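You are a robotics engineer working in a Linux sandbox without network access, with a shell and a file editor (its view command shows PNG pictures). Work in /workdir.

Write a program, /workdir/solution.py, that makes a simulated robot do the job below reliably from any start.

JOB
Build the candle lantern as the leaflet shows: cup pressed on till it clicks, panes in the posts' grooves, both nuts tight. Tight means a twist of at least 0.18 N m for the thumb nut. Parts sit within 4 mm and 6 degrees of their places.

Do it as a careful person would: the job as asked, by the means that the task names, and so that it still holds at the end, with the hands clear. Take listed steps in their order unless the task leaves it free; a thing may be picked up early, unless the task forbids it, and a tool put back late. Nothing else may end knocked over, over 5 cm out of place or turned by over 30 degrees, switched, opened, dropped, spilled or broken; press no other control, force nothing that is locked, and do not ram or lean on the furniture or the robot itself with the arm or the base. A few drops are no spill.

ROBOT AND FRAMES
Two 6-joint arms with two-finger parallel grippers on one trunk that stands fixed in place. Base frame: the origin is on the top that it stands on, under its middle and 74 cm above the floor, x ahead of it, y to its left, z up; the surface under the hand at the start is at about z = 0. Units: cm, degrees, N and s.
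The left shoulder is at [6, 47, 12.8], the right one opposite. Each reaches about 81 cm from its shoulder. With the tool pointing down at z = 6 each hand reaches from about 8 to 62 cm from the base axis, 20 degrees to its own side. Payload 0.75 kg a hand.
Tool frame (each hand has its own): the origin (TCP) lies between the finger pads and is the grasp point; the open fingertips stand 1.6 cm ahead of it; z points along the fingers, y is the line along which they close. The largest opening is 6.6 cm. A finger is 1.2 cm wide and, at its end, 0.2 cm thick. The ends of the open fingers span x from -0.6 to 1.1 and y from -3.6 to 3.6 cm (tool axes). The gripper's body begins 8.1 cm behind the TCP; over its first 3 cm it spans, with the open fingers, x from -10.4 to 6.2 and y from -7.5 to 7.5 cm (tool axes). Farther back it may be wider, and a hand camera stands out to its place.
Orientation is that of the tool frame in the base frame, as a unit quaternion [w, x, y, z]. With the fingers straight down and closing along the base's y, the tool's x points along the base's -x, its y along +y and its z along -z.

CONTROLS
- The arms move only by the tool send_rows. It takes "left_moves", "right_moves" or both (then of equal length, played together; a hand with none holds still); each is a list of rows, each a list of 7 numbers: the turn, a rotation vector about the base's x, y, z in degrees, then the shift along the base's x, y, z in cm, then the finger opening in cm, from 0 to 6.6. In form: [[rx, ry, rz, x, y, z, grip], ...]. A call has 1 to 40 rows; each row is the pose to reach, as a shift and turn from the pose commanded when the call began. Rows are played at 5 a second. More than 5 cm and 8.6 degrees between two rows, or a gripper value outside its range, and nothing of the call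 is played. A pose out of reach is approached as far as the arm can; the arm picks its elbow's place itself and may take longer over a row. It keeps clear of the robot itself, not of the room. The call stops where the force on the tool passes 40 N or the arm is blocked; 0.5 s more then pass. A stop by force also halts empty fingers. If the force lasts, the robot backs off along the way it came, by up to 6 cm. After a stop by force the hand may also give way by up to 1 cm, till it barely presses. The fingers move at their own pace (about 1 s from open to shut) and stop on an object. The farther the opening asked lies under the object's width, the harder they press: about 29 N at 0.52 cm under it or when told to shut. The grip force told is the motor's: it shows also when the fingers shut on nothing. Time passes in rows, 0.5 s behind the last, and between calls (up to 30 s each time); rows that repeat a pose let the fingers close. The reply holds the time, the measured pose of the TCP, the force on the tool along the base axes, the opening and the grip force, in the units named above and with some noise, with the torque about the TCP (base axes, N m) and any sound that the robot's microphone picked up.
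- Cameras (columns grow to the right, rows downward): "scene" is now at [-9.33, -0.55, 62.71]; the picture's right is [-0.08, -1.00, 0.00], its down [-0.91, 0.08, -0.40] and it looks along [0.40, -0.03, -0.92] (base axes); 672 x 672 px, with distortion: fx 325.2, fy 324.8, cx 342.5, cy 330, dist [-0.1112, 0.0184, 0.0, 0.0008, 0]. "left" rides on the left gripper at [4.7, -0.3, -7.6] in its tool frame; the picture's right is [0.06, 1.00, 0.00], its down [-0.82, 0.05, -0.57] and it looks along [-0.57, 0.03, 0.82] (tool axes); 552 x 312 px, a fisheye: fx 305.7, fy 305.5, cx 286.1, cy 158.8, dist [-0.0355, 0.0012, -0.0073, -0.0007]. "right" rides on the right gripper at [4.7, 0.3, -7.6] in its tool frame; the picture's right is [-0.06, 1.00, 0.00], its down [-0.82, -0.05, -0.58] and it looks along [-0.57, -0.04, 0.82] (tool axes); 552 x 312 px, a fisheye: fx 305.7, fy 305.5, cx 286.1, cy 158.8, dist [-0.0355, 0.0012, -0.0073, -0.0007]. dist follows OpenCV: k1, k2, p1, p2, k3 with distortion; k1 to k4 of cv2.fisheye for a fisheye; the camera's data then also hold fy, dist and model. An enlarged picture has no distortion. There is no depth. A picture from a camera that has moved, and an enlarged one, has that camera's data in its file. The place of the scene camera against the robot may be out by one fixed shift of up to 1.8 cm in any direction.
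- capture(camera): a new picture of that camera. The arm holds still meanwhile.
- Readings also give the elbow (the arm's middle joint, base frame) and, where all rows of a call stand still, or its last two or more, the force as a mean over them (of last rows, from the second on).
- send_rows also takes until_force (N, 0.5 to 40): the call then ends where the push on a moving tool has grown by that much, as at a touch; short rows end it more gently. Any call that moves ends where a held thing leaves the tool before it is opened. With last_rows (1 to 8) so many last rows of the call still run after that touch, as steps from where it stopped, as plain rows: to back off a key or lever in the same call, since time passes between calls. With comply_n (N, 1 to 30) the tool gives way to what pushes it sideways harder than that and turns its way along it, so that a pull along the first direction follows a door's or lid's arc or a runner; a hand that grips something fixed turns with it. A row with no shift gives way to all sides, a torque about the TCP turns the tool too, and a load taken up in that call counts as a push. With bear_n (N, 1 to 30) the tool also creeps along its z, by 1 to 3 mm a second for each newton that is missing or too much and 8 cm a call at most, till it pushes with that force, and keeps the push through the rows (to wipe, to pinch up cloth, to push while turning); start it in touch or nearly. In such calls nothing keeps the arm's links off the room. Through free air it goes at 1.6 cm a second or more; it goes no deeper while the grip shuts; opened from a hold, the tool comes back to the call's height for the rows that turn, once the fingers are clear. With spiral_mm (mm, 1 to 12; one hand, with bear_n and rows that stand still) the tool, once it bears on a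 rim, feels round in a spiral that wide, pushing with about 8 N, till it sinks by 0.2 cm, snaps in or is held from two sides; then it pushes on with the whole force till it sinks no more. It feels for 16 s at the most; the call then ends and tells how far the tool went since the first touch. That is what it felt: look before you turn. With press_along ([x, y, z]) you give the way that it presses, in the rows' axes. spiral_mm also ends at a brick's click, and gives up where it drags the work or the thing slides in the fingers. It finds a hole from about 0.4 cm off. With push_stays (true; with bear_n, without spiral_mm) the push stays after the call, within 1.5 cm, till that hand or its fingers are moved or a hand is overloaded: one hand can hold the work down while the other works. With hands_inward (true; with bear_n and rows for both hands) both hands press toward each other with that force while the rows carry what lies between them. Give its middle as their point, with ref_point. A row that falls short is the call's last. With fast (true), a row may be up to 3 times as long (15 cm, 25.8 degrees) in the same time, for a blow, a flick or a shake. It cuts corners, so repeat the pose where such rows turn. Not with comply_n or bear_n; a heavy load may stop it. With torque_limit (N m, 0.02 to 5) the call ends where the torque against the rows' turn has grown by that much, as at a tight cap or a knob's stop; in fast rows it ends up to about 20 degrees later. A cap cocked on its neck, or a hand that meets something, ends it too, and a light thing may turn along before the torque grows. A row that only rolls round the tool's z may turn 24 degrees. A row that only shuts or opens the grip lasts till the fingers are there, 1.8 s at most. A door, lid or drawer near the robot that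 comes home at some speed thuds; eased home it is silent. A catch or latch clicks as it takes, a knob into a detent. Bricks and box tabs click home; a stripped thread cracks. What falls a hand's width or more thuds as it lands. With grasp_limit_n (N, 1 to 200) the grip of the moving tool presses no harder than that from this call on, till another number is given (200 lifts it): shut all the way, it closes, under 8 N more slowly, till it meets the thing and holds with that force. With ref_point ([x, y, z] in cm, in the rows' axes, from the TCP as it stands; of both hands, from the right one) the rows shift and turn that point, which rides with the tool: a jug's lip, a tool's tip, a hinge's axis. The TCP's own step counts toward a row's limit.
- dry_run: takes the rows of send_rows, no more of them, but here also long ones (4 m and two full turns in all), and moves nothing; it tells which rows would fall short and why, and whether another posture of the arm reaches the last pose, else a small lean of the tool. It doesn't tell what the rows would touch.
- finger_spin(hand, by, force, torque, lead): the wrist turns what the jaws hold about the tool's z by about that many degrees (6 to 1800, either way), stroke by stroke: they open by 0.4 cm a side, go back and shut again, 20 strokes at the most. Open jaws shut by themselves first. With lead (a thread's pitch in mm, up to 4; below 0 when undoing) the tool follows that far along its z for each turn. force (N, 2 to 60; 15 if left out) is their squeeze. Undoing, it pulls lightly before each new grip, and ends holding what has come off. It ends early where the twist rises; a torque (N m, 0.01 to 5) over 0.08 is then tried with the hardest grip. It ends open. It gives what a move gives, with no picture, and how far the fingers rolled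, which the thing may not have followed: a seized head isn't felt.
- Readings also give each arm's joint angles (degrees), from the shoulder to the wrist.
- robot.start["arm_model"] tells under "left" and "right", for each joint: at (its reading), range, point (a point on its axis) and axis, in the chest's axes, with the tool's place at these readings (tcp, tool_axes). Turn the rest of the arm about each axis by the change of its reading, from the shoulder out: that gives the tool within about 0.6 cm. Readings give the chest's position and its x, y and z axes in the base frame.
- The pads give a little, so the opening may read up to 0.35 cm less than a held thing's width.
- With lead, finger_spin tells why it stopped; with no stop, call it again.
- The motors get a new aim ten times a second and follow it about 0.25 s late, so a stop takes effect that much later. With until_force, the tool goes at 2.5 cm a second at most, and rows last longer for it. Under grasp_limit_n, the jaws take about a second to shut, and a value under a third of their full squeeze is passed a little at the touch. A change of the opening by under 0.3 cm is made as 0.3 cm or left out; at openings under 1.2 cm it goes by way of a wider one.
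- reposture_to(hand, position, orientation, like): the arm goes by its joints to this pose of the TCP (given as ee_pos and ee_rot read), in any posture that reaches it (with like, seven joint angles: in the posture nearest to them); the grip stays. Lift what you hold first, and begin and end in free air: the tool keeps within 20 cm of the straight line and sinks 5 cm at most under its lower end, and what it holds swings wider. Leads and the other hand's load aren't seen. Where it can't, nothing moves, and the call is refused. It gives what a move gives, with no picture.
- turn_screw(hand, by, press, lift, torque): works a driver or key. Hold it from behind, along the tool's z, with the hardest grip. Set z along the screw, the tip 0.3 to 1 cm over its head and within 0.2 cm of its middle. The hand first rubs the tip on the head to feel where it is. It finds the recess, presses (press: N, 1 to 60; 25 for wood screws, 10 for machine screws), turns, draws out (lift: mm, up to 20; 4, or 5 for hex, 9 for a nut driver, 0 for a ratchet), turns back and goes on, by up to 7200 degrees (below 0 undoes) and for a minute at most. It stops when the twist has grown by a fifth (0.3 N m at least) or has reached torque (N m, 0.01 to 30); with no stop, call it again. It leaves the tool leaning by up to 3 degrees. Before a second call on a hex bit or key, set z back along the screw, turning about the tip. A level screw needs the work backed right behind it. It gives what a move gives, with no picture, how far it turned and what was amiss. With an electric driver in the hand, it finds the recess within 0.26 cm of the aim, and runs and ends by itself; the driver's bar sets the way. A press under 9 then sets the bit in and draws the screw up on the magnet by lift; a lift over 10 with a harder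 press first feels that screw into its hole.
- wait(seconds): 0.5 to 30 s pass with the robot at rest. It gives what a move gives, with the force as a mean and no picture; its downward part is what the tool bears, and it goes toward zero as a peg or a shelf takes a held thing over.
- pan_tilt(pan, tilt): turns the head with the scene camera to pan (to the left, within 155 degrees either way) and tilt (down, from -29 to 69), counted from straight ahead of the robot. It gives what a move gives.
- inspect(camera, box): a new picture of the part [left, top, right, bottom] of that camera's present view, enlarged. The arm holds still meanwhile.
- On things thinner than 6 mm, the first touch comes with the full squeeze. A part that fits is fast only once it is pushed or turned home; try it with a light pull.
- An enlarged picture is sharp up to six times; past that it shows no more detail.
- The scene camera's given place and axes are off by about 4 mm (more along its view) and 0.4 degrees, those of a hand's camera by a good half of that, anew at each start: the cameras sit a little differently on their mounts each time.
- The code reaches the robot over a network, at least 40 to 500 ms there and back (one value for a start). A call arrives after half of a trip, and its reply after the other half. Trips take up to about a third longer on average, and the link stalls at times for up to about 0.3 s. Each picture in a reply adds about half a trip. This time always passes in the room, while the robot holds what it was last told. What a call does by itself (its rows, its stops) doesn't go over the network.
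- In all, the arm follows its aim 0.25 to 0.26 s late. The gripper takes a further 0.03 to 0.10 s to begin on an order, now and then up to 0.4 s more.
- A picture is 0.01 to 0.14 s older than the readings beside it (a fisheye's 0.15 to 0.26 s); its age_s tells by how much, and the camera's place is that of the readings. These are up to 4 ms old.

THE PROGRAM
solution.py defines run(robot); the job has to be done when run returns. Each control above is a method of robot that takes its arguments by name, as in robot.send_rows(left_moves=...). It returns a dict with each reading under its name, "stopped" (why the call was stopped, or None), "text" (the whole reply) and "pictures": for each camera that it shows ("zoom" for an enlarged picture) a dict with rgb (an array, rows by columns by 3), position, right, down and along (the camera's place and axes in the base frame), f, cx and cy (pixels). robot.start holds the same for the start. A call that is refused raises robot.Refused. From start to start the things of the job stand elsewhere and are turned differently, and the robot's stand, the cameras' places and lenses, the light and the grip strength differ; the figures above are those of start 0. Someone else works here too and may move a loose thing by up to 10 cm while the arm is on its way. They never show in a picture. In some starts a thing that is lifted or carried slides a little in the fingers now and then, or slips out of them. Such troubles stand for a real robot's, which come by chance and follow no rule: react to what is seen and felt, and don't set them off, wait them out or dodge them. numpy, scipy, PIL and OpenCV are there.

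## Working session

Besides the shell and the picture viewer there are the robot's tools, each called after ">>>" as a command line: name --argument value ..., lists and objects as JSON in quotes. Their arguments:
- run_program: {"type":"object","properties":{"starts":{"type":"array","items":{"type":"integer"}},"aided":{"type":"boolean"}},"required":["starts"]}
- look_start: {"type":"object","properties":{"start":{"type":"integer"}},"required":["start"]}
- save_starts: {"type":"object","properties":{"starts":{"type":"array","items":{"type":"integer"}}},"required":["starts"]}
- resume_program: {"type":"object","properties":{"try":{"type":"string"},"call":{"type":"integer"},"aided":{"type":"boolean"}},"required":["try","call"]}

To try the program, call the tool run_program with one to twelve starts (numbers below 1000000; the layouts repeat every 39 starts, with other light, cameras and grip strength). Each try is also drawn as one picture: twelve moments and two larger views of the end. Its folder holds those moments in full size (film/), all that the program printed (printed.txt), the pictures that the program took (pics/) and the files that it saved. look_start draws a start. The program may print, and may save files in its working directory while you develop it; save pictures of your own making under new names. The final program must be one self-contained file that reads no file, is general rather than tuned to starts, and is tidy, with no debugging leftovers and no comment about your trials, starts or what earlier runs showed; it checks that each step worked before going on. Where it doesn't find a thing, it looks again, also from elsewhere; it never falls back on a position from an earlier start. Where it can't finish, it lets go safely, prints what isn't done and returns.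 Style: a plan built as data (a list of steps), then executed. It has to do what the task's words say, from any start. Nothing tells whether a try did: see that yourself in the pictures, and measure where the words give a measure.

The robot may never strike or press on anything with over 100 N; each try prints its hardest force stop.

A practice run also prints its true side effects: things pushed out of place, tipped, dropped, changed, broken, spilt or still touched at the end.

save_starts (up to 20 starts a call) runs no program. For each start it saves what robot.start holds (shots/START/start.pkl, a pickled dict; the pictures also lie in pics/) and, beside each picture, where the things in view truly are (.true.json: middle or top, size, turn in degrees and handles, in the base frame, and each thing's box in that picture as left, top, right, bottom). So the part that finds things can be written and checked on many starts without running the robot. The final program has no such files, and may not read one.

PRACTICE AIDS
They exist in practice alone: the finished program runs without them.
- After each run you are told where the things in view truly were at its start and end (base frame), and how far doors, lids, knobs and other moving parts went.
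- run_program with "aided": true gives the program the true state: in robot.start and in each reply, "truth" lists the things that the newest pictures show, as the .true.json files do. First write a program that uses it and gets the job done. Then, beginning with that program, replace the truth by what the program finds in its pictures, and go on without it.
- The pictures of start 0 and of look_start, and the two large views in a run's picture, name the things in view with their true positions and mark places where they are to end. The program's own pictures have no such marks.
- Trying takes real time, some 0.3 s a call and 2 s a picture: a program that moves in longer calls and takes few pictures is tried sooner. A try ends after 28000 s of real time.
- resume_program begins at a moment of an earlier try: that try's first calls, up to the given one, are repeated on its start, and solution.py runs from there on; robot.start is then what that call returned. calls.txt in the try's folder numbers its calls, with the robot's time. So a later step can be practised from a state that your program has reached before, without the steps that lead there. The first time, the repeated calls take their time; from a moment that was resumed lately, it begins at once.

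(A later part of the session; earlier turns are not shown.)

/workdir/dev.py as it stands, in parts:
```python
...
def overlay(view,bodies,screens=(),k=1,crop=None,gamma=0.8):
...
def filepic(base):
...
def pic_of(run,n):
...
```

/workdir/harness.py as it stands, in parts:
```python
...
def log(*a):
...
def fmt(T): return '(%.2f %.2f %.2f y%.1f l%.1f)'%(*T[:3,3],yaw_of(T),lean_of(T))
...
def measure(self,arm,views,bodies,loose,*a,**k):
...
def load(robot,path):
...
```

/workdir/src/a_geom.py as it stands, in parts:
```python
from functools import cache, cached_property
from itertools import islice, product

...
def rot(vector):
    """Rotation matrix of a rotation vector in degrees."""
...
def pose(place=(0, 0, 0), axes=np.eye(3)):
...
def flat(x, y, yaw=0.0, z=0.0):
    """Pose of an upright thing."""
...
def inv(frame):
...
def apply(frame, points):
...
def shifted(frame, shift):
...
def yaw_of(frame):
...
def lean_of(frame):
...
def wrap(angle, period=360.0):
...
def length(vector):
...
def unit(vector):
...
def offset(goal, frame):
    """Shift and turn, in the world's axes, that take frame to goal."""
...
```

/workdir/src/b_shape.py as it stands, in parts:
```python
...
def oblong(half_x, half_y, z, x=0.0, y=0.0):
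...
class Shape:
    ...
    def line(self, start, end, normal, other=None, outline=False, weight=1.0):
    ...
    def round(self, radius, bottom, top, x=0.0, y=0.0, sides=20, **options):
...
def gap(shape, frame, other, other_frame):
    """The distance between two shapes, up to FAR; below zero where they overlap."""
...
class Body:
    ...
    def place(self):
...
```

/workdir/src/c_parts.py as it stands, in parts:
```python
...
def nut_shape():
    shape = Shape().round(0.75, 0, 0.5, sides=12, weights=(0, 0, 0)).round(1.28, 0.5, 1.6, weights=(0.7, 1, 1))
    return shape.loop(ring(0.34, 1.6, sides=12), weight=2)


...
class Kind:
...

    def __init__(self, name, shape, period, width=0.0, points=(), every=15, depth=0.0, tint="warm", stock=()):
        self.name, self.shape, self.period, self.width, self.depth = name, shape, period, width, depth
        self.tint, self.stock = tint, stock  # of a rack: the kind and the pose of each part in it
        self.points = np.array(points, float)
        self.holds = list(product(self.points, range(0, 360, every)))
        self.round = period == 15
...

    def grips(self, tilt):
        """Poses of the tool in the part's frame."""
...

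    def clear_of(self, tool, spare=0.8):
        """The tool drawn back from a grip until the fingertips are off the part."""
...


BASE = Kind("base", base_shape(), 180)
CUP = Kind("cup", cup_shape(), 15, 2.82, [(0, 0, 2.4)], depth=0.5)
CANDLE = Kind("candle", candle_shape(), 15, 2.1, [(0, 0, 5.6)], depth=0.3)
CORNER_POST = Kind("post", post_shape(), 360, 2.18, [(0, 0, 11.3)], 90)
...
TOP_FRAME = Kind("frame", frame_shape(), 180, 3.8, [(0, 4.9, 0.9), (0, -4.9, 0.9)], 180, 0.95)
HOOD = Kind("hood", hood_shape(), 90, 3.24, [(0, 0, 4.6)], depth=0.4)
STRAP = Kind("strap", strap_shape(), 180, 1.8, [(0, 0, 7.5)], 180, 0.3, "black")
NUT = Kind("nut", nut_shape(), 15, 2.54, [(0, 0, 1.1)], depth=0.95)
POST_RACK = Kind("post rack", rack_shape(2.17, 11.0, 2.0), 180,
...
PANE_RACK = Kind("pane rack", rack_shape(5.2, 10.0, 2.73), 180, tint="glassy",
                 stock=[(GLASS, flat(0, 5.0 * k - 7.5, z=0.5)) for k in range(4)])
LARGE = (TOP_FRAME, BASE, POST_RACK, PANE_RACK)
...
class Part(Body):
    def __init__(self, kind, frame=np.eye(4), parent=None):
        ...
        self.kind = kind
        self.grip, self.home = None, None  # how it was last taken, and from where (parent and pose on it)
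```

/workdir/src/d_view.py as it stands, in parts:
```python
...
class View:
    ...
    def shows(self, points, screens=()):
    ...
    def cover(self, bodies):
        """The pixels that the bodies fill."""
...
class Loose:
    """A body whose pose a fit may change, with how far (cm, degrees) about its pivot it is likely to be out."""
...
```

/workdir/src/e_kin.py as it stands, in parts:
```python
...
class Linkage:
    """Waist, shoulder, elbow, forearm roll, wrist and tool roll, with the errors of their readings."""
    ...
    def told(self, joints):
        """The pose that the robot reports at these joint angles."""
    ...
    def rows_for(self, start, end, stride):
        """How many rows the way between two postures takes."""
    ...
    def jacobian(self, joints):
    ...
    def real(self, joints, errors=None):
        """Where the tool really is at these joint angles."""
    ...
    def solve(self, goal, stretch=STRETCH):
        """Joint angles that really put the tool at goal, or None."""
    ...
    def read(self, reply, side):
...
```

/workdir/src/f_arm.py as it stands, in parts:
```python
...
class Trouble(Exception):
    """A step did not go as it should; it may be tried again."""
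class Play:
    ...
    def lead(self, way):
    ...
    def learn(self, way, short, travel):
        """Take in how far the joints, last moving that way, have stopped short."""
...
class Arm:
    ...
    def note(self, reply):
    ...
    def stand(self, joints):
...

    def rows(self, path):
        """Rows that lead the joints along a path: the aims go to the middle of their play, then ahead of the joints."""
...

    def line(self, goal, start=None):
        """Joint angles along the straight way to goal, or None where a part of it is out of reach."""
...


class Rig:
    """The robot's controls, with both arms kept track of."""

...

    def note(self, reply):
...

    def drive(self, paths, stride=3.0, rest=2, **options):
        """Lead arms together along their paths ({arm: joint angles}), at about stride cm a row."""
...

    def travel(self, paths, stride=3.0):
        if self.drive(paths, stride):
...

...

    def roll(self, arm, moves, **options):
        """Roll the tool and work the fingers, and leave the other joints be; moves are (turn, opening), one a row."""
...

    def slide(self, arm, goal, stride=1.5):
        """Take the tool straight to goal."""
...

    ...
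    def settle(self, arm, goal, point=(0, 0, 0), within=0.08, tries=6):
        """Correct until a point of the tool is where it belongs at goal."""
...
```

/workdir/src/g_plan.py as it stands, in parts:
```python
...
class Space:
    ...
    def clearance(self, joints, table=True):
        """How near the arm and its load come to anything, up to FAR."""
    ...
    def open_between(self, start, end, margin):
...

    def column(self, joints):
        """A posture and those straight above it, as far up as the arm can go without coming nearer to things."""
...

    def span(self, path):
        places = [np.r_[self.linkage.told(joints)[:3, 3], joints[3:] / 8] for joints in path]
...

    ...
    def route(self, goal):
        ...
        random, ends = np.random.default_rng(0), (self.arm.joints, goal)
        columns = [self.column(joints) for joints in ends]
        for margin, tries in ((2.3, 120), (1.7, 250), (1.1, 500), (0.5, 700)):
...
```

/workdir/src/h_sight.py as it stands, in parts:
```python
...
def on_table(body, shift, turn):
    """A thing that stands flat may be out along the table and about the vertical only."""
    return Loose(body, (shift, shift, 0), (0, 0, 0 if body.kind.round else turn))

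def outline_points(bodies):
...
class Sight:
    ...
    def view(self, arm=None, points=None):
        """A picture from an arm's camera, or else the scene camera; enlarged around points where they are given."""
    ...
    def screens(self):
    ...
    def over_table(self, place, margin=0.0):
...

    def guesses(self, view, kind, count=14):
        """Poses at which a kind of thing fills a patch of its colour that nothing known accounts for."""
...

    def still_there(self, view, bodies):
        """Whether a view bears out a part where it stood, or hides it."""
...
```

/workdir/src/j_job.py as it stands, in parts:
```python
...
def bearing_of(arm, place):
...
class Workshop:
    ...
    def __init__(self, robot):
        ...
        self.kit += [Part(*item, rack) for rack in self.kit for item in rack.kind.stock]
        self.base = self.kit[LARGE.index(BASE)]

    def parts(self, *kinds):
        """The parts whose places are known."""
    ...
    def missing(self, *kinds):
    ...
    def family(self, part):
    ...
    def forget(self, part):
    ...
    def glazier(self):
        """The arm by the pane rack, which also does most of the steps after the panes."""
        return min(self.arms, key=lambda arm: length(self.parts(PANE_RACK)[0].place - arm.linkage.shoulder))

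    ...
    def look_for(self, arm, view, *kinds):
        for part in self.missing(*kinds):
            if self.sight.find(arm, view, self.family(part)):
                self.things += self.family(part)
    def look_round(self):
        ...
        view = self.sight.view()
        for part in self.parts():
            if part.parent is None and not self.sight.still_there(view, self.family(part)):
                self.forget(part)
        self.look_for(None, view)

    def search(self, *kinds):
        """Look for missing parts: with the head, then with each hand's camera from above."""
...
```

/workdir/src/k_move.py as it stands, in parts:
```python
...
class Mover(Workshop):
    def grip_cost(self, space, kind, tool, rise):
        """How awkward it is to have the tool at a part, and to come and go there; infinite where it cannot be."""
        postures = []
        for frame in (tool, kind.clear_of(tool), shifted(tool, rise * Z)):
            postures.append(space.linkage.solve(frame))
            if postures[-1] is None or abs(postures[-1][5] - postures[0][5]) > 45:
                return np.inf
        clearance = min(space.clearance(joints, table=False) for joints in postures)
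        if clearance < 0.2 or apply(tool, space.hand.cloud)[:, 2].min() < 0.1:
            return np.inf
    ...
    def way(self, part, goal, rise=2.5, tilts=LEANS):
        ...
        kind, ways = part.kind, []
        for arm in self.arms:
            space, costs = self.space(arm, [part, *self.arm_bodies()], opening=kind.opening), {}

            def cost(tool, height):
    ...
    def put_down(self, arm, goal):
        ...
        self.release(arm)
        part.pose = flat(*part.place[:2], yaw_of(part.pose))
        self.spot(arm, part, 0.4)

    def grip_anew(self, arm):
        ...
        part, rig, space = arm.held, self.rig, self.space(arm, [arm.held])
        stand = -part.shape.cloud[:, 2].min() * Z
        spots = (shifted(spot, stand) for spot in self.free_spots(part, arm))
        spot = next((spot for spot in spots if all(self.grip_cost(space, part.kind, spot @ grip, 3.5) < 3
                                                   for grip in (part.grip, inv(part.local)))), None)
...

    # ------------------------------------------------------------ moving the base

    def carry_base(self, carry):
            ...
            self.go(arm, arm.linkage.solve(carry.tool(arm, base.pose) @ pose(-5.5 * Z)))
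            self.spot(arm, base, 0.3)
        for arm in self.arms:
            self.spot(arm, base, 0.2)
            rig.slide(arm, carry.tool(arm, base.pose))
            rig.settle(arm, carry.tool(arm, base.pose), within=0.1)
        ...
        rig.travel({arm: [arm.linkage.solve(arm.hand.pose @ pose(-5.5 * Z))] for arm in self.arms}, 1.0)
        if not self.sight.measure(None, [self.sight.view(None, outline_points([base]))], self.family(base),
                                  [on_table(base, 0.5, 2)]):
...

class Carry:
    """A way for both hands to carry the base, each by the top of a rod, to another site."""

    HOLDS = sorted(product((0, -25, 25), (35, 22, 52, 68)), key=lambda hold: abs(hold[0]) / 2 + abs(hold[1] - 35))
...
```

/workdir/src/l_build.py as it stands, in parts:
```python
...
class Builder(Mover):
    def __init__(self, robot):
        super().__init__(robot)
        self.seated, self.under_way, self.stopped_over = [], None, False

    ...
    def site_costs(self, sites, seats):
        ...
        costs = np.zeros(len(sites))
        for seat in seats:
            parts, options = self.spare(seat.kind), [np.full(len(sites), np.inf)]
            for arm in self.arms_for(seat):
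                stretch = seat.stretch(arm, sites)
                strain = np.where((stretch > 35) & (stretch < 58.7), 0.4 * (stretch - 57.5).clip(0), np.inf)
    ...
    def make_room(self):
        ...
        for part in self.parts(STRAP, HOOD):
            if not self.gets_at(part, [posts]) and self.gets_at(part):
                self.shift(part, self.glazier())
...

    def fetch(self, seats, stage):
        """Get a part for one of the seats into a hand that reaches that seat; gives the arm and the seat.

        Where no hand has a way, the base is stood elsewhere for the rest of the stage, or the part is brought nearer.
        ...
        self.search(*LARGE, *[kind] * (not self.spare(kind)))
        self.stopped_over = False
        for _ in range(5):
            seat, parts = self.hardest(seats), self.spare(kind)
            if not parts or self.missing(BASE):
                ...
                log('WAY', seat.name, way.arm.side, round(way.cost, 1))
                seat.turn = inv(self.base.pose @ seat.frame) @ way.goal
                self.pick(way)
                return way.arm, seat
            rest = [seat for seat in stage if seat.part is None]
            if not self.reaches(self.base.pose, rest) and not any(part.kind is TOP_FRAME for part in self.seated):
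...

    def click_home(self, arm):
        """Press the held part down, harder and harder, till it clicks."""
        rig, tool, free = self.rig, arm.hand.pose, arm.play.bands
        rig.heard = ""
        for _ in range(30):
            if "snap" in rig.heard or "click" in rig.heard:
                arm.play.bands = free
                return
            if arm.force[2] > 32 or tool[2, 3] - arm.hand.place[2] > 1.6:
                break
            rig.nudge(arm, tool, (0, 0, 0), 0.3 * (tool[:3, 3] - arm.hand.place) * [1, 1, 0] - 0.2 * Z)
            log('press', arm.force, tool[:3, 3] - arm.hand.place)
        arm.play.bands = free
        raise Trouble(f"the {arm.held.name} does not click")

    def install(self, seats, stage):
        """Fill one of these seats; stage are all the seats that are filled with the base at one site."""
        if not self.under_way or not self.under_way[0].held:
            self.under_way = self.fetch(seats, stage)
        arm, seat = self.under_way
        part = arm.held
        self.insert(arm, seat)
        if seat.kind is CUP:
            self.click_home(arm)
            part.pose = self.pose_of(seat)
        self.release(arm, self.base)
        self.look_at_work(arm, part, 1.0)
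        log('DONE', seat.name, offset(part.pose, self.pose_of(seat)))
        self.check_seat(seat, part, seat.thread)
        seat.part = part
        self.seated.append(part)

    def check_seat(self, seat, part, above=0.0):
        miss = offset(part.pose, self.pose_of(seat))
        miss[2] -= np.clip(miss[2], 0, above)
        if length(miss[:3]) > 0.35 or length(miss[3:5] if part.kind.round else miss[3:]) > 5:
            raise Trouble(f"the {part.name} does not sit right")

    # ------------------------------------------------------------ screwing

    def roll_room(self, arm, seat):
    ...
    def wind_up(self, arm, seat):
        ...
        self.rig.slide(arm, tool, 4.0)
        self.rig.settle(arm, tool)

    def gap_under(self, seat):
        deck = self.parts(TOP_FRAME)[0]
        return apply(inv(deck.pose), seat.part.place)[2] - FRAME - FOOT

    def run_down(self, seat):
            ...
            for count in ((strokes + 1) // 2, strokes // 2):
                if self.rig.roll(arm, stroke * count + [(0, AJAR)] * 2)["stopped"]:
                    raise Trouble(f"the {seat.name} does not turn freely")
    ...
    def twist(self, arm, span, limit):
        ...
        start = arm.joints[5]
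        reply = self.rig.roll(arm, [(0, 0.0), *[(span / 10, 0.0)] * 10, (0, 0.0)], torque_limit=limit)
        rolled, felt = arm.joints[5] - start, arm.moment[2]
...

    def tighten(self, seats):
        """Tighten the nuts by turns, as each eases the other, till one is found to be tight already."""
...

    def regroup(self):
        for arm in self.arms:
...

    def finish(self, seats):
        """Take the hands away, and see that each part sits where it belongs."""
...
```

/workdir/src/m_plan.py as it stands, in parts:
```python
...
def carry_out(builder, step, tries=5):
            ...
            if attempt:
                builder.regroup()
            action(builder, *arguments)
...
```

```bash
cd /workdir; cat > edit1.py <<'E'
import re
def sub(path, old, new, count=1):
    s=open('src/'+path).read()
    assert s.count(old)>=1,(path,old[:60])
    assert count!=1 or s.count(old)==1,(path,old[:60],s.count(old))
    open('src/'+path,'w').write(s.replace(old,new))
def between(path, start, end, new):
    s=open('src/'+path).read()
    assert s.count(start)==1,(path,start,s.count(start))
    a=s.index(start); b=s.index(end,a+len(start)) if end else len(s)
    open('src/'+path,'w').write(s[:a]+new+s[b:])
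E
cat > e1.py <<'E'
from edit1 import *
# ---- arm
between('f_arm.py','    def rows(self, path):','    def line(self, goal','''    def aims(self, path):
        """Aims that lead the joints along a path: they go to the middle of the joints' play, then ahead of the joints."""
        at, aims = self.joints, []
        self.way = np.zeros(6)
        for joints in (at, *path):
            self.way, at = (self.way + (joints - at) / 0.06).clip(-1, 1), joints
            aims.append(joints + self.play.lead(self.way))
        return aims

    def rows(self, aims, openings=None):
        origin = self.linkage.told(self.aim)
        return [[*np.roll(offset(self.linkage.told(aim), origin), 3).tolist(), opening]
                for aim, opening in zip(aims, openings or [self.opening] * len(aims))]

''')
sub('f_arm.py','''class Rig:
''','''def spread(paths, stride):
    """Paths that are played together ({arm: postures}) in steps of stride cm at most, without their starts."""
    dense = {arm: [] for arm in paths}
    for legs in zip(*map(pairwise, paths.values())):
        count = max(arm.linkage.rows_for(*leg, stride) for arm, leg in zip(paths, legs))
        for arm, leg in zip(paths, legs):
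            dense[arm] += list(np.linspace(*leg, count + 1)[1:])
    return dense


class Rig:
''')
sub('a_geom.py','from itertools import islice, product','from itertools import islice, pairwise, product')
between('f_arm.py','    def drive(self, paths','    def travel(self','''    def send(self, aims, openings=None, **options):
        """Give the arms their aims ({arm: joint angles}), one a row."""
        moves = {arm.side + "_moves": arm.rows(path, openings) for arm, path in aims.items()}
        reply = self.note(self.robot.send_rows(**moves, **options))
        for arm, path in aims.items():
            arm.aim = path[-1]
            if reply["stopped"] or "out of reach" in reply["text"]:
                arm.aim, arm.way = arm.joints, np.zeros(6)
        return reply["stopped"]

    def drive(self, paths, stride=3.0, **options):
        """Lead arms together along their paths, at about stride cm a row; gives why they stopped, if they did."""
        paths = spread({arm: [arm.joints, *path] for arm, path in paths.items()}, stride)
        total = max(map(len, paths.values()))
        for first in range(0, total, 28):
            legs = {arm: [arm.joints, *path[first:first + 28]] for arm, path in paths.items()}
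            aims = spread({arm: [arm.aim, *arm.aims(leg[1:])] for arm, leg in legs.items()}, 4.1)
            rest = 2 * (first + 28 >= total)
            stopped = self.send({arm: path + path[-1:] * rest for arm, path in aims.items()}, **options)
            if stopped:
                return stopped
            for arm, leg in legs.items():
                arm.play.learn(arm.way, leg[-1] - arm.joints, length(leg[-1] - leg[0]))
        return None

''')
between('f_arm.py','    def roll(self, arm','    def slide(self','''    def ease(self, arm):
        """Take the aims to the middle of the joints' play, so that the arm neither pushes nor drifts when shaken."""
        self.drive({arm: [arm.joints]})

    def roll(self, arm, moves, **options):
        """Roll the tool and work the fingers, and leave the other joints be; moves are (turn, opening), one a row."""
        turns, openings = zip(*moves)
        arm.opening = openings[-1]
        return self.send({arm: [arm.aim + turn * np.eye(6)[5] for turn in np.cumsum(turns)]}, openings, **options)

    def push(self, arm, joints, force):
        """From a posture in touch with something, push straight down on it with about a force."""
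        torques = -np.degrees(arm.linkage.jacobian(joints)[2]) * force / 100
        aim = joints + arm.play.lead(torques.clip(-1, 1)) + torques / Linkage.STIFFNESS
        return self.send({arm: spread({arm: [arm.aim, aim]}, 0.5)[arm] + [aim] * 3})

''')
sub('e_kin.py','''    DRIFT =''','''    STIFFNESS = np.array([0.75, 4.6, 4.0, 0.17, 0.65, 0.17])  # N m for each degree that an aim leads its joint
    DRIFT =''')
# ---- way out
between('g_plan.py','    def column(self, joints):','    def span(self','''    def column(self, joints, way):
        """A posture and those beyond it along a way, as far as the arm can go without coming nearer to things."""
        nodes, tool, room = [joints], self.linkage.real(joints), self.clearance(joints)
        least = min(room, 1.0) - (1.0 if room < 0 and way is Z else 0.15)
        for rise in (1.5, 3, 5, 7.5, 10, 13, 16, 20) if way is Z else (1.5, 3, 5):
            above = self.linkage.solve(shifted(tool, rise * way))
            if (tool[2, 3] + rise * way[2] > 38 or self.clearance(above) < least or abs(above[5] - joints[5]) > 45
                    or not self.open_between(nodes[-1], above, least)):
                break
            nodes.append(above)
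        return nodes

    def way_out(self, joints):
        """Postures that lead into the open: straight up or, where the arm cannot rise, aslant."""
        upward = self.column(joints, Z)
        if self.clearance(upward[-1]) > 0.6 or self.clearance(joints) < -0.2:
            return upward
        ways = [unit(rot(heading * Z) @ X + slope * Z) for slope in (1, 0.1) for heading in range(0, 360, 30)]
        return max([upward, *(self.column(joints, way) for way in ways)], key=lambda nodes: self.clearance(nodes[-1]))

''')
sub('g_plan.py','columns = [self.column(joints) for joints in ends]','columns = [self.way_out(joints) for joints in ends]')
# ---- kinds
sub('c_parts.py','''every=15, depth=0.0, tint="warm", stock=()):''','''every=15, depth=0.0, tint="warm", falls=(), stock=()):''')
sub('c_parts.py','''        self.points = np.array(points, float)
''','''        self.leans = (0, *falls)             # of its axis as it stands, and as it may lie after a fall
        self.points = np.array(points, float)
''')
sub('c_parts.py','''    def clear_of(self''','''    def resting(self, axes):
        """Its pose at the origin when it rests on the table, turned that way."""
        return pose(-(self.shape.cloud @ axes[2]).min() * Z, axes)

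    def clear_of(self''')
sub('c_parts.py','[(0, 0, 2.4)], depth=0.5)','[(0, 0, 2.4)], depth=0.5, falls=(114, 180))')
sub('c_parts.py','[(0, 0, 5.6)], depth=0.3)','[(0, 0, 5.6)], depth=0.3, falls=(90,))')
sub('c_parts.py','[(0, 0, 4.6)], depth=0.4)','[(0, 0, 4.6)], depth=0.4, falls=(120,))')
sub('c_parts.py','[(0, 0, 1.1)], depth=0.95)','[(0, 0, 1.1)], depth=0.95, falls=(90, 180))')
sub('c_parts.py','round(0.75, 0, 0.5, sides=12, weights=(0, 0, 0))','round(0.75, 0, 0.5, sides=12, weights=(0.4, 0.2, 0))')
sub('c_parts.py','''        self.grip, self.home = None, None  # how it was last taken, and from where (parent and pose on it)
''','''        self.grip, self.home = None, None  # how it was last taken, and from where (parent and pose on it)

    def fallen(self):
        return lean_of(self.pose) > 45
''')
# ---- sight
sub('h_sight.py','(0, 0, 0 if body.kind.round else turn))','(0, 0, 0 if body.kind.round and abs(body.pose[2, 2]) > 0.9 else turn))')
between('h_sight.py','    def guesses(self','    def still_there','''    def guesses(self, view, kind, lean, count=14):
        """Poses at which a kind of thing, at a lean, fills a patch of its colour that nothing known accounts for."""
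        covered, tint = view.cover(self.things), view.tint(kind.tint, self.things)
        free = tint & ~covered
        fill = np.where(covered, 0.3, tint)
        period, stance = 360 if lean % 180 else kind.period, kind.resting(rot(lean * Y))
        yaws = [0] if period == 15 else np.arange(-period / 2, period / 2, 15 if lean else 6)
        cloud = apply(stance, kind.shape.cloud)[:, :2]
        middle, half = (cloud.max(0) + cloud.min(0)) / 2, np.ptp(cloud, axis=0) / 2
        step = np.clip(half.max() / 6, 0.5, 2.0) * (0.5 if kind is STRAP else 1)
        places = np.mgrid[-12:72:step, -70:70:step, 0:1].reshape(3, -1).T
        places = places[view.shows(places) & np.array([self.over_table(place, 2.0) for place in places])]
        rim = oblong(*half + 0.9, 0.8, *middle)
        rim = np.concatenate(np.linspace(rim, np.roll(rim, 1, 0), 6, endpoint=False))
        found = []
        for yaw in yaws:
            inner, outer = apply(flat(0, 0, yaw) @ stance, kind.shape.filling), apply(flat(0, 0, yaw), rim)
            likely = places[view.read(free, places[:, None] + inner[:6]).sum(1) > 1]
            in_front = 0.1 + ((likely - view.camera.place)[:, :2] @ outer[:, :2].T < 0)
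            scores = (view.read(fill, likely[:, None] + inner).mean(1)
                      - np.sum(view.read(free, likely[:, None] + outer) * in_front, 1) / in_front.sum(1))
            found += [(scores[k], *likely[k, :2], yaw) for k in np.argsort(-scores)[:300] if scores[k] > 0.45]
        frames, standing = [], [thing for thing in self.things if isinstance(thing, Part)]
        for score, x, y, yaw in sorted(found, reverse=True):
            frame = flat(x, y, yaw)
            if any(length((x, y) - other[:2, 3]) < 2.2 and abs(wrap(yaw - yaw_of(other), period)) < 15 + lean / 9
                   for _, other in frames):
                continue
            if (all(self.over_table(point) for point in apply(frame, oblong(*half, 0, *middle)))
                    and all(gap(kind.shape, frame @ stance, thing.shape, thing.pose) > -1.0 for thing in standing)):
                frames.append((score, frame))
                if len(frames) == count:
                    break
        return [(score, frame @ stance) for score, frame in frames]

    def find(self, arm, view, bodies, leans):
        """Look in a view for a part and what rides on it; a small one is made sure of in an enlarged picture."""
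        part, before, found = bodies[0], bodies[0].pose, []
        for lean in leans:
            ranked = []
            for score, frame in self.guesses(view, part.kind, lean):
                turns = 0 if lean else round((yaw_of(before) - yaw_of(frame)) / part.kind.period)
                part.pose = frame @ flat(0, 0, turns * part.kind.period)
                quality = Fit([view], bodies, [on_table(part, 0.8, 3 + lean / 15)], self.screens()).search(800, 2).quality()
                if quality > 0.42:
                    log(part.name, lean, round(score, 2), round(quality, 2), part.place[:2], yaw_of(part.pose).round())
                    ranked.append((quality + score / 2, part.pose))
                if quality > 0.8:
                    break
            for _, part.pose in sorted(ranked, key=lambda item: -item[0])[:4 if lean % 180 else 2]:
                if part.kind in LARGE:
                    return True
                close = self.view(arm, outline_points(bodies))
                quality = Fit([close], bodies, [on_table(part, 0.4, 1.5 + lean / 15)], self.screens()).search().quality()
                log('   close', part.name, lean, round(quality, 2), part.place[:2])
                found += [(quality, part.pose)] * (quality > self.GOOD)
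                if quality > 0.7:
                    break
        part.pose = max(found, key=lambda item: item[0], default=(0, before))[1]
        return bool(found)

''')
sub('j_job.py','self.sight.find(arm, view, self.family(part)):','self.sight.find(arm, view, self.family(part), part.kind.leans if part.home else (0,)):')
sub('j_job.py','''        self.base = self.kit[LARGE.index(BASE)]
''','''        self.deck, self.base, self.post_rack, self.pane_rack = self.kit[:4]
''')
sub('j_job.py','length(self.parts(PANE_RACK)[0].place - arm','length(self.pane_rack.place - arm')
# ---- mover
sub('k_move.py','''        postures = []
        for frame in (tool, kind.clear_of''','''        postures = []
        if abs(tool[2, 1]) > 0.12 or apply(tool, space.hand.cloud)[:, 2].min() < 0.1:
            return np.inf
        for frame in (tool, kind.clear_of''')
sub('k_move.py','if clearance < 0.2 or apply(tool, space.hand.cloud)[:, 2].min() < 0.1:','if clearance < 0.2:')
sub('k_move.py','''        part.pose = flat(*part.place[:2], yaw_of(part.pose))
''','''        part.pose = shifted(goal, (part.place - goal[:3, 3]) * [1, 1, 0])
''')
sub('k_move.py','''        stand = -part.shape.cloud[:, 2].min() * Z
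        spots = (shifted(spot, stand) for spot in self.free_spots(part, arm))
''','''        spots = (spot @ part.kind.resting(np.eye(3)) for spot in self.free_spots(part, arm))
''')
sub('k_move.py','''    # ------------------------------------------------------------ moving the base
''','''    def stand_up(self, part):
        """Tip a fallen part to its next lean toward upright: gripped aslant, it is put down slanting the other way."""
        kind, ways = part.kind, []
        after, lean = min(pairwise(kind.leans), key=lambda pair: abs(pair[1] - lean_of(part.pose)))
        for arm in self.arms:
            space = self.space(arm, [part, *self.arm_bodies()], opening=kind.opening)
            spots = list(islice(self.free_spots(part, arm), 0, 60, 12))
            for grip in (grip for share in (0.5, -0.5, 0.35, -0.35) for grip in kind.grips(np.sign(share) * lean - share * (lean - after))):
                tool = part.pose @ grip
                tool = shifted(tool, np.clip(0.2 - apply(tool, space.hand.cloud)[:, 2].min(), 0, 0.7) * Z)
                grip, taking = inv(part.pose) @ tool, self.grip_cost(space, kind, tool, 2.5)
                for turn in (lean - after, after - lean) if taking < np.inf else ():
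                    axes = rot(turn * tool[:3, 1]) @ part.pose[:3, :3]
                    if abs(lean_of(axes) - after) < 5 and (axes @ grip[:3, 2])[2] < -0.3:
                        goals = [spot @ flat(0, 0, yaw) @ kind.resting(axes) for spot in spots for yaw in range(0, 360, 45)]
                        ways += [Way(taking + self.grip_cost(space, kind, goal @ grip, 3.5), part, arm, grip, goal)
                                 for goal in goals]
        way = cheapest(ways)
        if not way:
            raise Trouble(f"there is no way to stand the {part.name} up")
        log('STAND', part.name, way.arm.side, round(way.cost, 1), lean, after, part.place, way.goal[:3, 3])
        self.pick(way)
        self.put_down(way.arm, way.goal)

    def put_back(self, arm):
        parent, local = arm.held.home
        self.lower(arm, local if parent is None else parent.pose @ local)
        self.release(arm, parent)

    # ------------------------------------------------------------ moving the base

    def look_at_base(self, arm):
        views = [self.sight.view(None, outline_points([self.base]))] + ([self.sight.view(arm)] if arm else [])
        if not self.sight.measure(arm, views, self.family(self.base), [on_table(self.base, 0.4, 1.5)]):
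            raise Trouble("the base is not where it should be")
''')
sub('k_move.py','            self.spot(arm, base, 0.3)\n','            self.look_at_base(arm)\n')
sub('k_move.py','            self.spot(arm, base, 0.2)\n','            self.look_at_base(arm)\n')
between('k_move.py','        if not self.sight.measure(None, [self.sight.view(None, outline_points([base]))]','\n\nclass Carry','        self.look_at_base(None)\n')
# ---- builder
sub('l_build.py','''            if not self.gets_at(part, [posts]) and self.gets_at(part):''','''            if not part.fallen() and not self.gets_at(part, [posts]) and self.gets_at(part):''')
sub('l_build.py','''        self.stopped_over = False
        for _ in range(5):
''','''        for part in self.parts():
            while part.fallen():
                self.stand_up(part)
        self.stopped_over = False
        for _ in range(5):
''')
sub('l_build.py','''                seat.turn = inv(self.base.pose @ seat.frame) @ way.goal
                self.pick(way)
                return way.arm, seat
''','''                return self.take(way, seat)
''')
sub('l_build.py','''    def fetch(self, seats, stage):
        """Get a part for one of the seats into a hand that reaches that seat; gives the arm and the seat.
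''','''    def take(self, way, seat):
        seat.turn = inv(self.base.pose @ seat.frame) @ way.goal
        self.under_way = way.arm, seat, way.part
        self.pick(way)

    def fetch(self, seats, stage):
        """Get a part for one of the seats into a hand that reaches that seat.
''')
between('l_build.py','    def click_home(self, arm):','    # ------------------------------------------------------------ screwing','''    def click_home(self, arm):
        """Press the held part down, harder and harder, till it clicks."""
        rig, joints = self.rig, arm.joints
        for force in (8, 13, 18, 22, 26, 29, 31):
            if "snap" in rig.heard or rig.push(arm, joints, force):
                break
            log('press', force, arm.force, arm.hand.place - arm.linkage.real(joints)[:3, 3], arm.joints - joints)
        rig.ease(arm)
        if "snap" not in rig.heard:
            raise Trouble(f"the {arm.held.name} does not click")

    def install(self, seats, stage):
        """Fill one of these seats; stage are all the seats that are filled with the base at one site."""
        arm, seat, part = self.under_way
        if part not in self.parts() or part.parent not in (self.base, arm.hand):
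            self.under_way = None, None, None
            self.fetch(seats, stage)
        elif not arm.held and not self.sits(seat, part):
            way = self.way(part, self.base.pose @ seat.frame, seat.rise)
            if not way:
                raise Trouble(f"there is no way to take the {part.name} out again")
            self.take(way, seat)
        arm, seat, part = self.under_way
        if arm.held:
            self.rig.heard = ""
            self.insert(arm, seat)
            if seat.kind is CUP:
                self.click_home(arm)
                part.pose = self.pose_of(seat)
            self.release(arm, self.base)
            self.look_at_work(arm, part, 1.0)
        log('DONE', seat.name, offset(part.pose, self.pose_of(seat)))
        if not self.sits(seat, part):
            raise Trouble(f"the {part.name} does not sit right")
        seat.part, self.under_way = part, (None, None, None)
        self.seated.append(part)

    def sits(self, seat, part, screwed=False):
        miss = offset(part.pose, self.pose_of(seat))
        miss[2] -= np.clip(miss[2], 0, 0 if screwed else seat.thread)
        return length(miss[:3]) < 0.35 and length(miss[3:5] if part.kind.round else miss[3:]) < 5

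''')
sub('l_build.py','self.seated, self.under_way, self.stopped_over = [], None, False','''self.seated, self.stopped_over = [], False
        self.under_way = None, None, None  # the arm, the seat and the part''')
sub('l_build.py','''        self.rig.settle(arm, tool)

    def gap_under(self, seat):
        deck = self.parts(TOP_FRAME)[0]
        return apply(inv(deck.pose), seat.part.place)''','''        self.rig.settle(arm, tool)
        self.rig.ease(arm)

    def gap_under(self, seat):
        return apply(inv(self.deck.pose), seat.part.place)''')
sub('l_build.py','[(0, AJAR)] * 2)["stopped"]:','[(0, AJAR)] * 2):')
between('l_build.py','        reply = self.rig.roll(arm, [(0, 0.0), *[(span / 10','    def tighten','''        stopped = self.rig.roll(arm, [(0, 0.0), *[(span / 10, 0.0)] * 10, (0, 0.0)], torque_limit=limit)
        rolled, felt = arm.joints[5] - start, arm.moment[2]
        log('   twist', limit, round(rolled), 'felt', felt, 'w', arm.width, stopped)
        if stopped:
            self.rig.grip([arm], AJAR)
        self.rig.roll(arm, [(0, AJAR), *[(-rolled / 4, AJAR)] * 4, (0, AJAR), (0, AJAR)])
        return rolled if stopped or felt > limit + 0.06 else None

''')
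between('l_build.py','    def regroup(self):','    def finish(self','''    def look_below(self, part):
        """Look whether a part that has left the fingers has dropped back into its rack, or on into its seat."""
        (parent, local), (_, seat, taken), lost_at = part.home, self.under_way, part.pose
        places = [(parent, parent.pose @ local)] if parent else []
        if taken is part:
            places += [(self.base, self.pose_of(seat) @ pose(height * Z)) for height in (0.65 * seat.thread, *seat.entries)]
        for part.parent, part.pose in places:
            if length((part.pose - lost_at)[:2, 3]) < 2 and self.sight.measure(
                    None, [self.sight.view(None, outline_points([part]))], [part], [Loose(part, 0.1, 1.5)]):
                self.things.append(part)
                return
        part.parent, part.pose = None, lost_at

    def regroup(self, afresh):
        """Draw the hands back and look round; a held part is put back to start afresh, or if it has no seat to go to."""
        for arm in self.arms:
            self.back_off(arm)
        self.park(*[arm for arm in self.arms if not arm.held])
        for part in self.missing():
            if part.home:
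                self.look_below(part)
        if self.sight.table is not None:
            self.look_round()
        for arm in self.arms:
            if arm.held and (afresh or arm.held not in self.under_way):
                self.put_back(arm)

''')
sub('l_build.py','''        for seat in seats:
            self.check_seat(seat, seat.part)
''','''        for seat in seats:
            if not self.sits(seat, seat.part, screwed=True):
                raise Trouble(f"the {seat.name} does not sit right")
''')
between('l_build.py','''        for arm in self.arms:
            if arm.held:
                parent, local = arm.held.home''',None,'''        self.regroup(True)
        self.park()
''')
sub('m_plan.py','tries=5','tries=7')
sub('m_plan.py','builder.regroup()','builder.regroup(afresh=attempt % 3 == 0)')
E
python3 e1.py && python3 -c "
import sys; print(sys.version)
from harness import *
print('ok')"; cat upgrade.py solution.py dryall.sh; grep -n "def round" -A16 src/b_shape.py; grep -n "def block" -A24 src/b_shape.py | head -40
```

```text
3.13.15 (main, Aug  5 2026, 12:25:43) [GCC 15.3.0]
ok
for k,v in dict(stopped_over=False).items():
    if not hasattr(b,k): setattr(b,k,v)
import sys; sys.path.insert(0,'/workdir')
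def run(robot):
    import harness as H
    H.cv2.setNumThreads(1)
    b=H.main(robot,until='check the lantern')
    nuts=[s for s in H.LAST['seats'].values() if s.swing]
    if len(nuts)==2 and H.LAST.get('until'):
        for seat in nuts:
            arm,span=b.reach_nut(seat); b.wind_up(arm,seat); H.log('VERIFY',b.twist(arm,span,0.18))
        print('finished',H.carry_out(b,H.LAST['plan'][-1],2))
#!/bin/bash
# dryall.sh SEED [layouts]
cd /workdir; export OMP_NUM_THREADS=1 OPENBLAS_NUM_THREADS=1; seed=$1; shift; L=${@:-$(seq 0 38)}
echo $L | tr ' ' '\n' | xargs -P2 -n1 python dry.py $seed > dry_$seed.txt 2>&1
sort -n dry_$seed.txt | sed -E 's/\.\]/]/g; s/\. / /g; s/\[ /[/g; s/ \[\(0, 35\), \(0, 35\)\]//g; s/ \| span 70//g; s/CARRY/C/g; s/SHIFT/S/g; s/right/r/g; s/ left / l /g; s/\x27//g' | cut -c1-400
58:    def round(self, radius, bottom, top, x=0.0, y=0.0, sides=20, **options):
59-        return self.block(ring(radius, bottom, x, y, sides), ring(radius, top, x, y, sides), **options)
60-
61-    def hides(self, points, eye, margin=-0.03):
62-        """Which of the points a solid, other than the eye's own housing, hides (all in the shape's own frame)."""
63-        hidden = np.zeros(len(points), bool)
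64-        for planes in () if self.clear else self.solids:
65-            at_point = points @ planes[:, :3].T - planes[:, 3] - margin
66-            at_eye = planes[:, :3] @ eye - planes[:, 3] - margin
67-            if at_eye.max() < 0.5:
68-                continue
69-            slope = at_eye - at_point
70-            crossing = -at_point / np.where(np.abs(slope) < 1e-9, 1e-9, slope)
71-            enters = np.where(slope < 0, crossing, 0).max(1).clip(0)
72-            leaves = np.where(slope >= 0, crossing, 1).min(1).clip(None, 1)
73-            hidden |= enters < leaves
74-        return hidden
33:    def block(self, low, high, weights=(1.0, 1.0, 1.0), solid=True):
34-        """A solid between two polygons; weights are for its lower rim, its sides and its upper rim."""
35-        count = len(low)
36-        middle = np.r_[low, high].mean(0)
37-        after = np.roll(np.arange(count), -1)
38-        normals = unit(np.vstack([np.cross(low[after] - low, high - low),
39-                                  np.cross(low[1] - low[0], low[2] - low[1]),
40-                                  np.cross(high[1] - high[0], high[2] - high[1])]))
41-        anchors = np.vstack([low, low[:1], high[:1]])
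42-        normals *= np.sign(np.sum(normals * (anchors - middle), 1))[:, None]
43-        for i, j in enumerate(after):
44-            if weights[0]:
45-                self.line(low[i], low[j], normals[i], normals[-2], weight=weights[0])
46-            if weights[1]:
47-                self.line(low[j], high[j], normals[i], normals[j], count > 8, weights[1])
48-            if weights[2]:
49-                self.line(high[i], high[j], normals[i], normals[-1], weight=weights[2])
50-        if solid:
51-            self.solids.append(np.c_[normals, np.sum(normals * anchors, 1)])
52-            self.corners.append(np.r_[low, high])
53-        return self
54-
55-    def box(self, half_x, half_y, bottom, top, x=0.0, y=0.0, **options):
56-        return self.block(oblong(half_x, half_y, bottom, x, y), oblong(half_x, half_y, top, x, y), **options)
57-
--
93:    def block_around(self):
94-        (x, y, z), half = self.bounds
95-        return Shape().box(half[0], half[1], z - half[2], z + half[2], x, y, weights=(0, 0, 0))
96-
97-    @cached_property
98-    def planes(self):
99-        return np.vstack(self.solids), np.cumsum([0] + [len(solid) for solid in self.solids[:-1]])
100-
101-    def distances(self, points):
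102-        planes, starts = self.planes
103-        return np.maximum.reduceat(points @ planes[:, :3].T - planes[:, 3], starts, 1).min(1)
104-
105-    def distance(self, points):
106-        """How near the nearest of the points (in its own frame) comes, up to FAR."""
```

```bash
cd /workdir; cat dev.py | sed -n 1,60p | cut -c1-220; grep -E "^(84[2-7]) " runs/037_start115/calls.txt
```

```text
import glob,pickle,json,sys,time
for f in sorted(glob.glob('/workdir/src/*.py')): exec(compile(open(f).read(),f,'exec'))
np.set_printoptions(precision=2,suppress=True,linewidth=180)
from mont import mont
def pics(run): return [l for l in pickle.load(open(run+'/log.pkl','rb')) if l[5] is not None]
def overlay(view,bodies,screens=(),k=1,crop=None,gamma=0.8):
    im=cv2.resize((255*(view.rgb/255)**gamma).astype(np.uint8),None,fx=k,fy=k,interpolation=cv2.INTER_CUBIC)
    allp=[]
    for b in bodies:
        t=Trace(view,b,[*bodies,*screens],4.0)
        if len(t.points)==0: continue
        t.locate(); gap,clear=t.match(3,1); allp.append(t.pixels)
        for p,g,c in zip(t.pixels,gap,clear):
            q=np.rint((p+0.5)*k-0.5).astype(int)
            im[max(q[1],0):q[1]+1+(k>1),max(q[0],0):q[0]+1+(k>1)]=(0,255,0) if abs(g)<1 and c>0.4 else (255,0,255)
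    if crop and allp:
        a=np.vstack(allp); c=((a.min(0)+a.max(0))/2*k).astype(int); c=c.clip(crop//2,np.maximum(np.array(im.shape[1::-1])-crop//2,crop//2))
        im=im[max(c[1]-crop//2,0):c[1]+crop//2,max(c[0]-crop//2,0):c[0]+crop//2]
    return im
def filepic(base):
    p=json.load(open(base+'.json')); p['rgb']=cv2.imread(base+'.png')[...,::-1].copy(); return p
def rectify(view,frame,hx,hy,s=40):
    gx,gy=np.meshgrid(np.arange(-hx,hx,1/s),np.arange(hy,-hy,-1/s))
    px=view.project(apply(frame,np.stack([gx,gy,0*gx],-1))).astype(np.float32)
    return cv2.remap(view.rgb,px,None,cv2.INTER_CUBIC)
def pic_of(run,n):
    calls=[int(l.split()[0]) for l in open('/workdir/runs/%s/calls.txt'%run) if l.split()[-1] in('capture','inspect')]
    files=sorted((f for f in glob.glob('/workdir/runs/%s/pics/*.json'%run) if '.true' not in f),key=lambda f:int(f.split('/')[-1].split('_')[0]))
    return files[len(files)-len(calls)+calls.index(n)][:-5]
842 1298.0 s send_rows
843 1302.5 s send_rows
844 1302.5 s capture
845 1303.3 s inspect
846 1303.6 s capture
847 1304.3 s inspect
```

```bash
cd /workdir; cat > t33.py <<'E'
from harness import *
b,plan,n=load(None,'037_start115/state_828.pkl')
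for a in b.arms: a.stand(PARKED)
class Fake:
    def capture(s,camera): return {'pictures':{'scene':filepic(pic_of('037_start115',844))}}
    def inspect(s,camera,box): return {'pictures':{'zoom':filepic(pic_of('037_start115',845))}}
b.rig.robot=Fake()
nut=b.spare(NUT)[0]; b.forget(nut); nut.home=(None,nut.pose)
t=time.time(); b.look_for(None,b.sight.view()); print(time.time()-t,fmt(nut.pose),nut in b.things)
v=b.sight.view(None,outline_points([nut]))
cv2.imwrite('/tmp/a.png',overlay(v,[nut],b.sight.screens(),k=2,crop=400)[...,::-1])
b.pick=lambda way: print('pick',fmt(way.part.pose@way.grip),way.arm.linkage.solve(way.part.pose@way.grip),fmt(way.goal@way.grip),way.arm.linkage.solve(way.goal@way.grip))
b.put_down=lambda arm,goal: print(fmt(goal))
t=time.time(); b.stand_up(nut); print(time.time()-t)
nut.pose=flat(15.9,-22.4)@NUT.resting(rot(180*Y)); t=time.time(); b.stand_up(nut); print(time.time()-t)
E
python3 t33.py
```

```text
[0 0s] nut 0 0.89 0.51 [ 15.85 -22.31] -15.0
[0 0s]    close nut 0 0.26 [ 15.63 -21.94]Traceback (most recent call last):
  File "/workdir/t33.py", line 9, in <module>
    t=time.time(); b.look_for(None,b.sight.view()); print(time.time()-t,fmt(nut.pose),nut in b.things)
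                   ~~~~~~~~~~^^^^^^^^^^^^^^^^^^^^^
  File "/workdir/src/j_job.py", line 91, in look_for
    if self.sight.find(arm, view, self.family(part), part.kind.leans if part.home else (0,)):
       ~~~~~~~~~~~~~~~^^^^^^^^^^^^^^^^^^^^^^^^^^^^^^^^^^^^^^^^^^^^^^^^^^^^^^^^^^^^^^^^^^^^^^
  File "/workdir/src/h_sight.py", line 140, in find
    found += [(quality, part.pose)] * (quality > self.GOOD)
             ~~~~~~~~~~~~~~~~~~~~~~~^~~~~~~~~~~~~~~~~~~~~~~
TypeError: can't multiply sequence by non-int of type 'numpy.bool'
```

View /tmp/a.png

```text
The path /tmp/a.png does not exist. Please provide a valid path.
```

```bash
cd /workdir; python3 - <<'E'
from edit1 import *
sub('h_sight.py','''                found += [(quality, part.pose)] * (quality > self.GOOD)
''','''                if quality > self.GOOD:
                    found.append((quality, part.pose))
''')
E
python3 t33.py
```

```text
[0 0s] nut 0 0.89 0.51 [ 15.85 -22.31] -15.0
[0 0s]    close nut 0 0.26 [ 15.63 -21.94]
[0 0s] nut 90 0.98 0.71 [ 15.9  -23.05] -79.0
[0 0s] nut 90 0.98 0.72 [ 15.41 -21.05] -79.0
[0 0s] nut 90 0.98 0.63 [ 15.36 -23.18] 40.0
[0 0s] nut 90 0.97 0.57 [ 15.98 -21.36] -111.0
[0 0s] nut 90 0.95 0.49 [ 15.15 -23.41] 46.0
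[0 0s] nut 90 0.94 0.62 [ 16.35 -21.66] 35.0
[0 0s] nut 90 0.94 0.59 [ 15.18 -22.54] 175.0
[0 0s] nut 90 0.92 0.47 [ 14.99 -22.13] 164.0
[0 0s] nut 90 0.92 0.42 [ 14.99 -21.44] 119.0
[0 0s]    close nut 90 0.7 [ 15.57 -20.89]
[0 0s]    close nut 90 0.85 [ 15.7  -22.98]
[0 0s] nut 180 0.92 0.6 [ 15.97 -22.43] 180.0
[0 0s]    close nut 180 0.3 [ 15.91 -22.1 ]
2.782715320587158 (15.70 -22.98 1.28 y-96.0 l90.0) TrueTraceback (most recent call last):
  File "/workdir/t33.py", line 14, in <module>
    t=time.time(); b.stand_up(nut); print(time.time()-t)
                   ~~~~~~~~~~^^^^^
  File "/workdir/src/k_move.py", line 254, in stand_up
    spots = list(islice(self.free_spots(part, arm), 0, 60, 12))
  File "/workdir/src/k_move.py", line 215, in free_spots
    middle = 0.44 * self.other(self.glazier()).pedestal.place + 0.56 * self.glazier().pedestal.place + 10 * X
                               ~~~~~~~~~~~~^^
  File "/workdir/src/j_job.py", line 48, in glazier
    return min(self.arms, key=lambda arm: length(self.pane_rack.place - arm.linkage.shoulder))
  File "/workdir/src/j_job.py", line 48, in <lambda>
    return min(self.arms, key=lambda arm: length(self.pane_rack.place - arm.linkage.shoulder))
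                                                 ^^^^^^^^^^^^^^
AttributeError: 'Builder' object has no attribute 'pane_rack'
```

View /tmp/a.png

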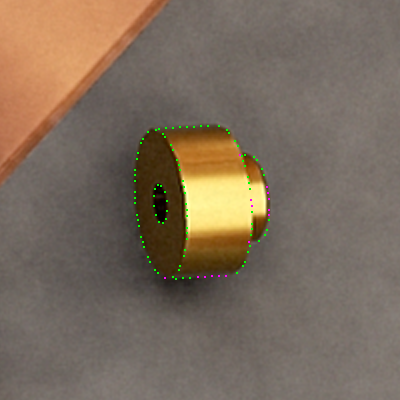

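```bash
cd /workdir; cat > upgrade.py <<'E'
b.deck,b.base,b.post_rack,b.pane_rack=b.kit[:4]
if not b.under_way or len(b.under_way)==2: b.under_way=None,None,None
E
sed -i 's/                if quality > 0.7:/                if quality > 0.8:/' src/h_sight.py; python3 t33.py | tail -9
```

```text
[0 0s] nut 90 0.94 0.62 [ 16.35 -21.66] 35.0
[0 0s] nut 90 0.94 0.59 [ 15.18 -22.54] 175.0
[0 0s] nut 90 0.92 0.47 [ 14.99 -22.13] 164.0
[0 0s] nut 90 0.92 0.42 [ 14.99 -21.44] 119.0
[0 0s]    close nut 90 0.7 [ 15.57 -20.89]
[0 0s]    close nut 90 0.85 [ 15.7  -22.98]
[0 0s] nut 180 0.92 0.6 [ 15.97 -22.43] 180.0
[0 0s]    close nut 180 0.3 [ 15.91 -22.1 ]
2.533928394317627 (15.70 -22.98 1.28 y-96.0 l90.0) TrueTraceback (most recent call last):
  File "/workdir/t33.py", line 14, in <module>
    t=time.time(); b.stand_up(nut); print(time.time()-t)
                   ~~~~~~~~~~^^^^^
  File "/workdir/src/k_move.py", line 267, in stand_up
    raise Trouble(f"there is no way to stand the {part.name} up")
dev.Trouble: there is no way to stand the nut up
```

```bash
cd /workdir; python3 - <<'E'
from edit1 import *
between('k_move.py','    def stand_up(self, part):','    def put_back','''    def tippings(self, part, lean, after):
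        """Ways to put a part that lies at a lean down at another lean, or at the same with its top toward the arm."""
        kind = part.kind
        for arm in self.arms:
            space = self.space(arm, [part, *self.arm_bodies()], opening=kind.opening)
            spots = list(islice(self.free_spots(part, arm), 0, 60, 12))
            tilts = [side * ((lean + after) / 2 + more) for more in (0, 14, -14) for side in (1, -1)]
            for tool in (part.pose @ grip for tilt in tilts for grip in kind.grips(tilt)):
                tool = shifted(tool, np.clip(0.2 - apply(tool, space.hand.cloud)[:, 2].min(), 0, 0.7) * Z)
                grip, taking = inv(part.pose) @ tool, self.grip_cost(space, kind, tool, 2.5) + 1 + tool[2, 2]
                for turn, spot in product({lean - after, after - lean}, spots if taking < np.inf else ()):
                    axes = rot(turn * tool[:3, 1]) @ part.pose[:3, :3]
                    facing = bearing_of(arm, spot[:3, 3]) - np.degrees(np.arctan2(-axes[1, 2], -axes[0, 2]))
                    yaws = range(0, 360, 45) if turn else [facing]
                    for yaw in yaws if abs(lean_of(axes) - after) < 5 and axes[2] @ grip[:3, 2] < -0.4 else ():
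                        goal = flat(*spot[:2, 3], yaw) @ kind.resting(axes)
                        yield Way(taking + self.grip_cost(space, kind, goal @ grip, 3.5), part, arm, grip, goal)

    def stand_up(self, part):
        """Right a fallen part: it is gripped aslant and put down slanting the other way, if need be after a turn."""
        for _ in range(4):
            after, lean = min(pairwise(part.kind.leans), key=lambda pair: abs(pair[1] - lean_of(part.pose)))
            way = cheapest(self.tippings(part, lean, after)) or cheapest(self.tippings(part, lean, lean))
            if not way:
                break
            log('STAND', part.name, way.arm.side, round(way.cost, 1), lean, lean_of(way.goal).round(), part.place, way.goal[:3, 3])
            self.pick(way)
            self.put_down(way.arm, way.goal)
            if not part.fallen():
                return
        raise Trouble(f"there is no way to stand the {part.name} up")

''')
sub('l_build.py','''        for part in self.parts():
            while part.fallen():
                self.stand_up(part)
''','''        for part in filter(Part.fallen, self.parts()):
            self.stand_up(part)
''')
s=open('t33.py').read()
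s=s.replace("b.put_down=lambda arm,goal: print(fmt(goal))","b.put_down=lambda arm,goal: setattr(nut,'pose',goal)")
open('t33.py','w').write(s)
E
python3 t33.py | tail -13
```

```text
[0 0s]    close nut 90 0.7 [ 15.57 -20.89]
[0 0s]    close nut 90 0.85 [ 15.7  -22.98]
[0 0s] nut 180 0.92 0.6 [ 15.97 -22.43] 180.0
[0 0s]    close nut 180 0.3 [ 15.91 -22.1 ]
2.5253498554229736 (15.70 -22.98 1.28 y-96.0 l90.0) True
[0 0s] STAND nut right 2.4 90 90.0 [ 15.7  -22.98   1.28] [ 24.   -26.     1.28]
pick (15.66 -22.36 2.14 y93.6 l166.0) [ 66.48  -8.32 145.32   9.47  28.18 137.  ] (23.59 -26.48 2.14 y-130.6 l166.0) [ 51.32   7.15 125.87  -2.12  58.16  -4.5 ]
[0 0s] STAND nut right 0.8 90 90.0 [ 24.   -26.     1.28] [ 24.   -26.     1.28]
pick (23.45 -26.65 2.23 y-130.6 l180.0) [ 51.61  -1.83 135.95  -2.5   43.07  -4.05] (23.45 -26.65 2.23 y-130.6 l180.0) [ 51.61  -1.83 135.95  -2.5   43.07  -4.05]
[0 0s] STAND nut right 0.8 90 90.0 [ 24.   -26.     1.28] [ 24.   -26.     1.28]
pick (23.45 -26.65 2.23 y-130.6 l180.0) [ 51.61  -1.83 135.95  -2.5   43.07  -4.05] (23.45 -26.65 2.23 y-130.6 l180.0) [ 51.61  -1.83 135.95  -2.5   43.07  -4.05]
[0 0s] STAND nut right 0.8 90 90.0 [ 24.   -26.     1.28] [ 24.   -26.     1.28]
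pick (23.45 -26.65 2.23 y-130.6 l180.0) [ 51.61  -1.83 135.95  -2.5   43.07  -4.05] (23.45 -26.65 2.23 y-130.6 l180.0) [ 51.61  -1.83 135.95  -2.5   43.07  -4.05]Traceback (most recent call last):
  File "/workdir/t33.py", line 14, in <module>
    t=time.time(); b.stand_up(nut); print(time.time()-t)
                   ~~~~~~~~~~^^^^^
  File "/workdir/src/k_move.py", line 278, in stand_up
    raise Trouble(f"there is no way to stand the {part.name} up")
dev.Trouble: there is no way to stand the nut up
```

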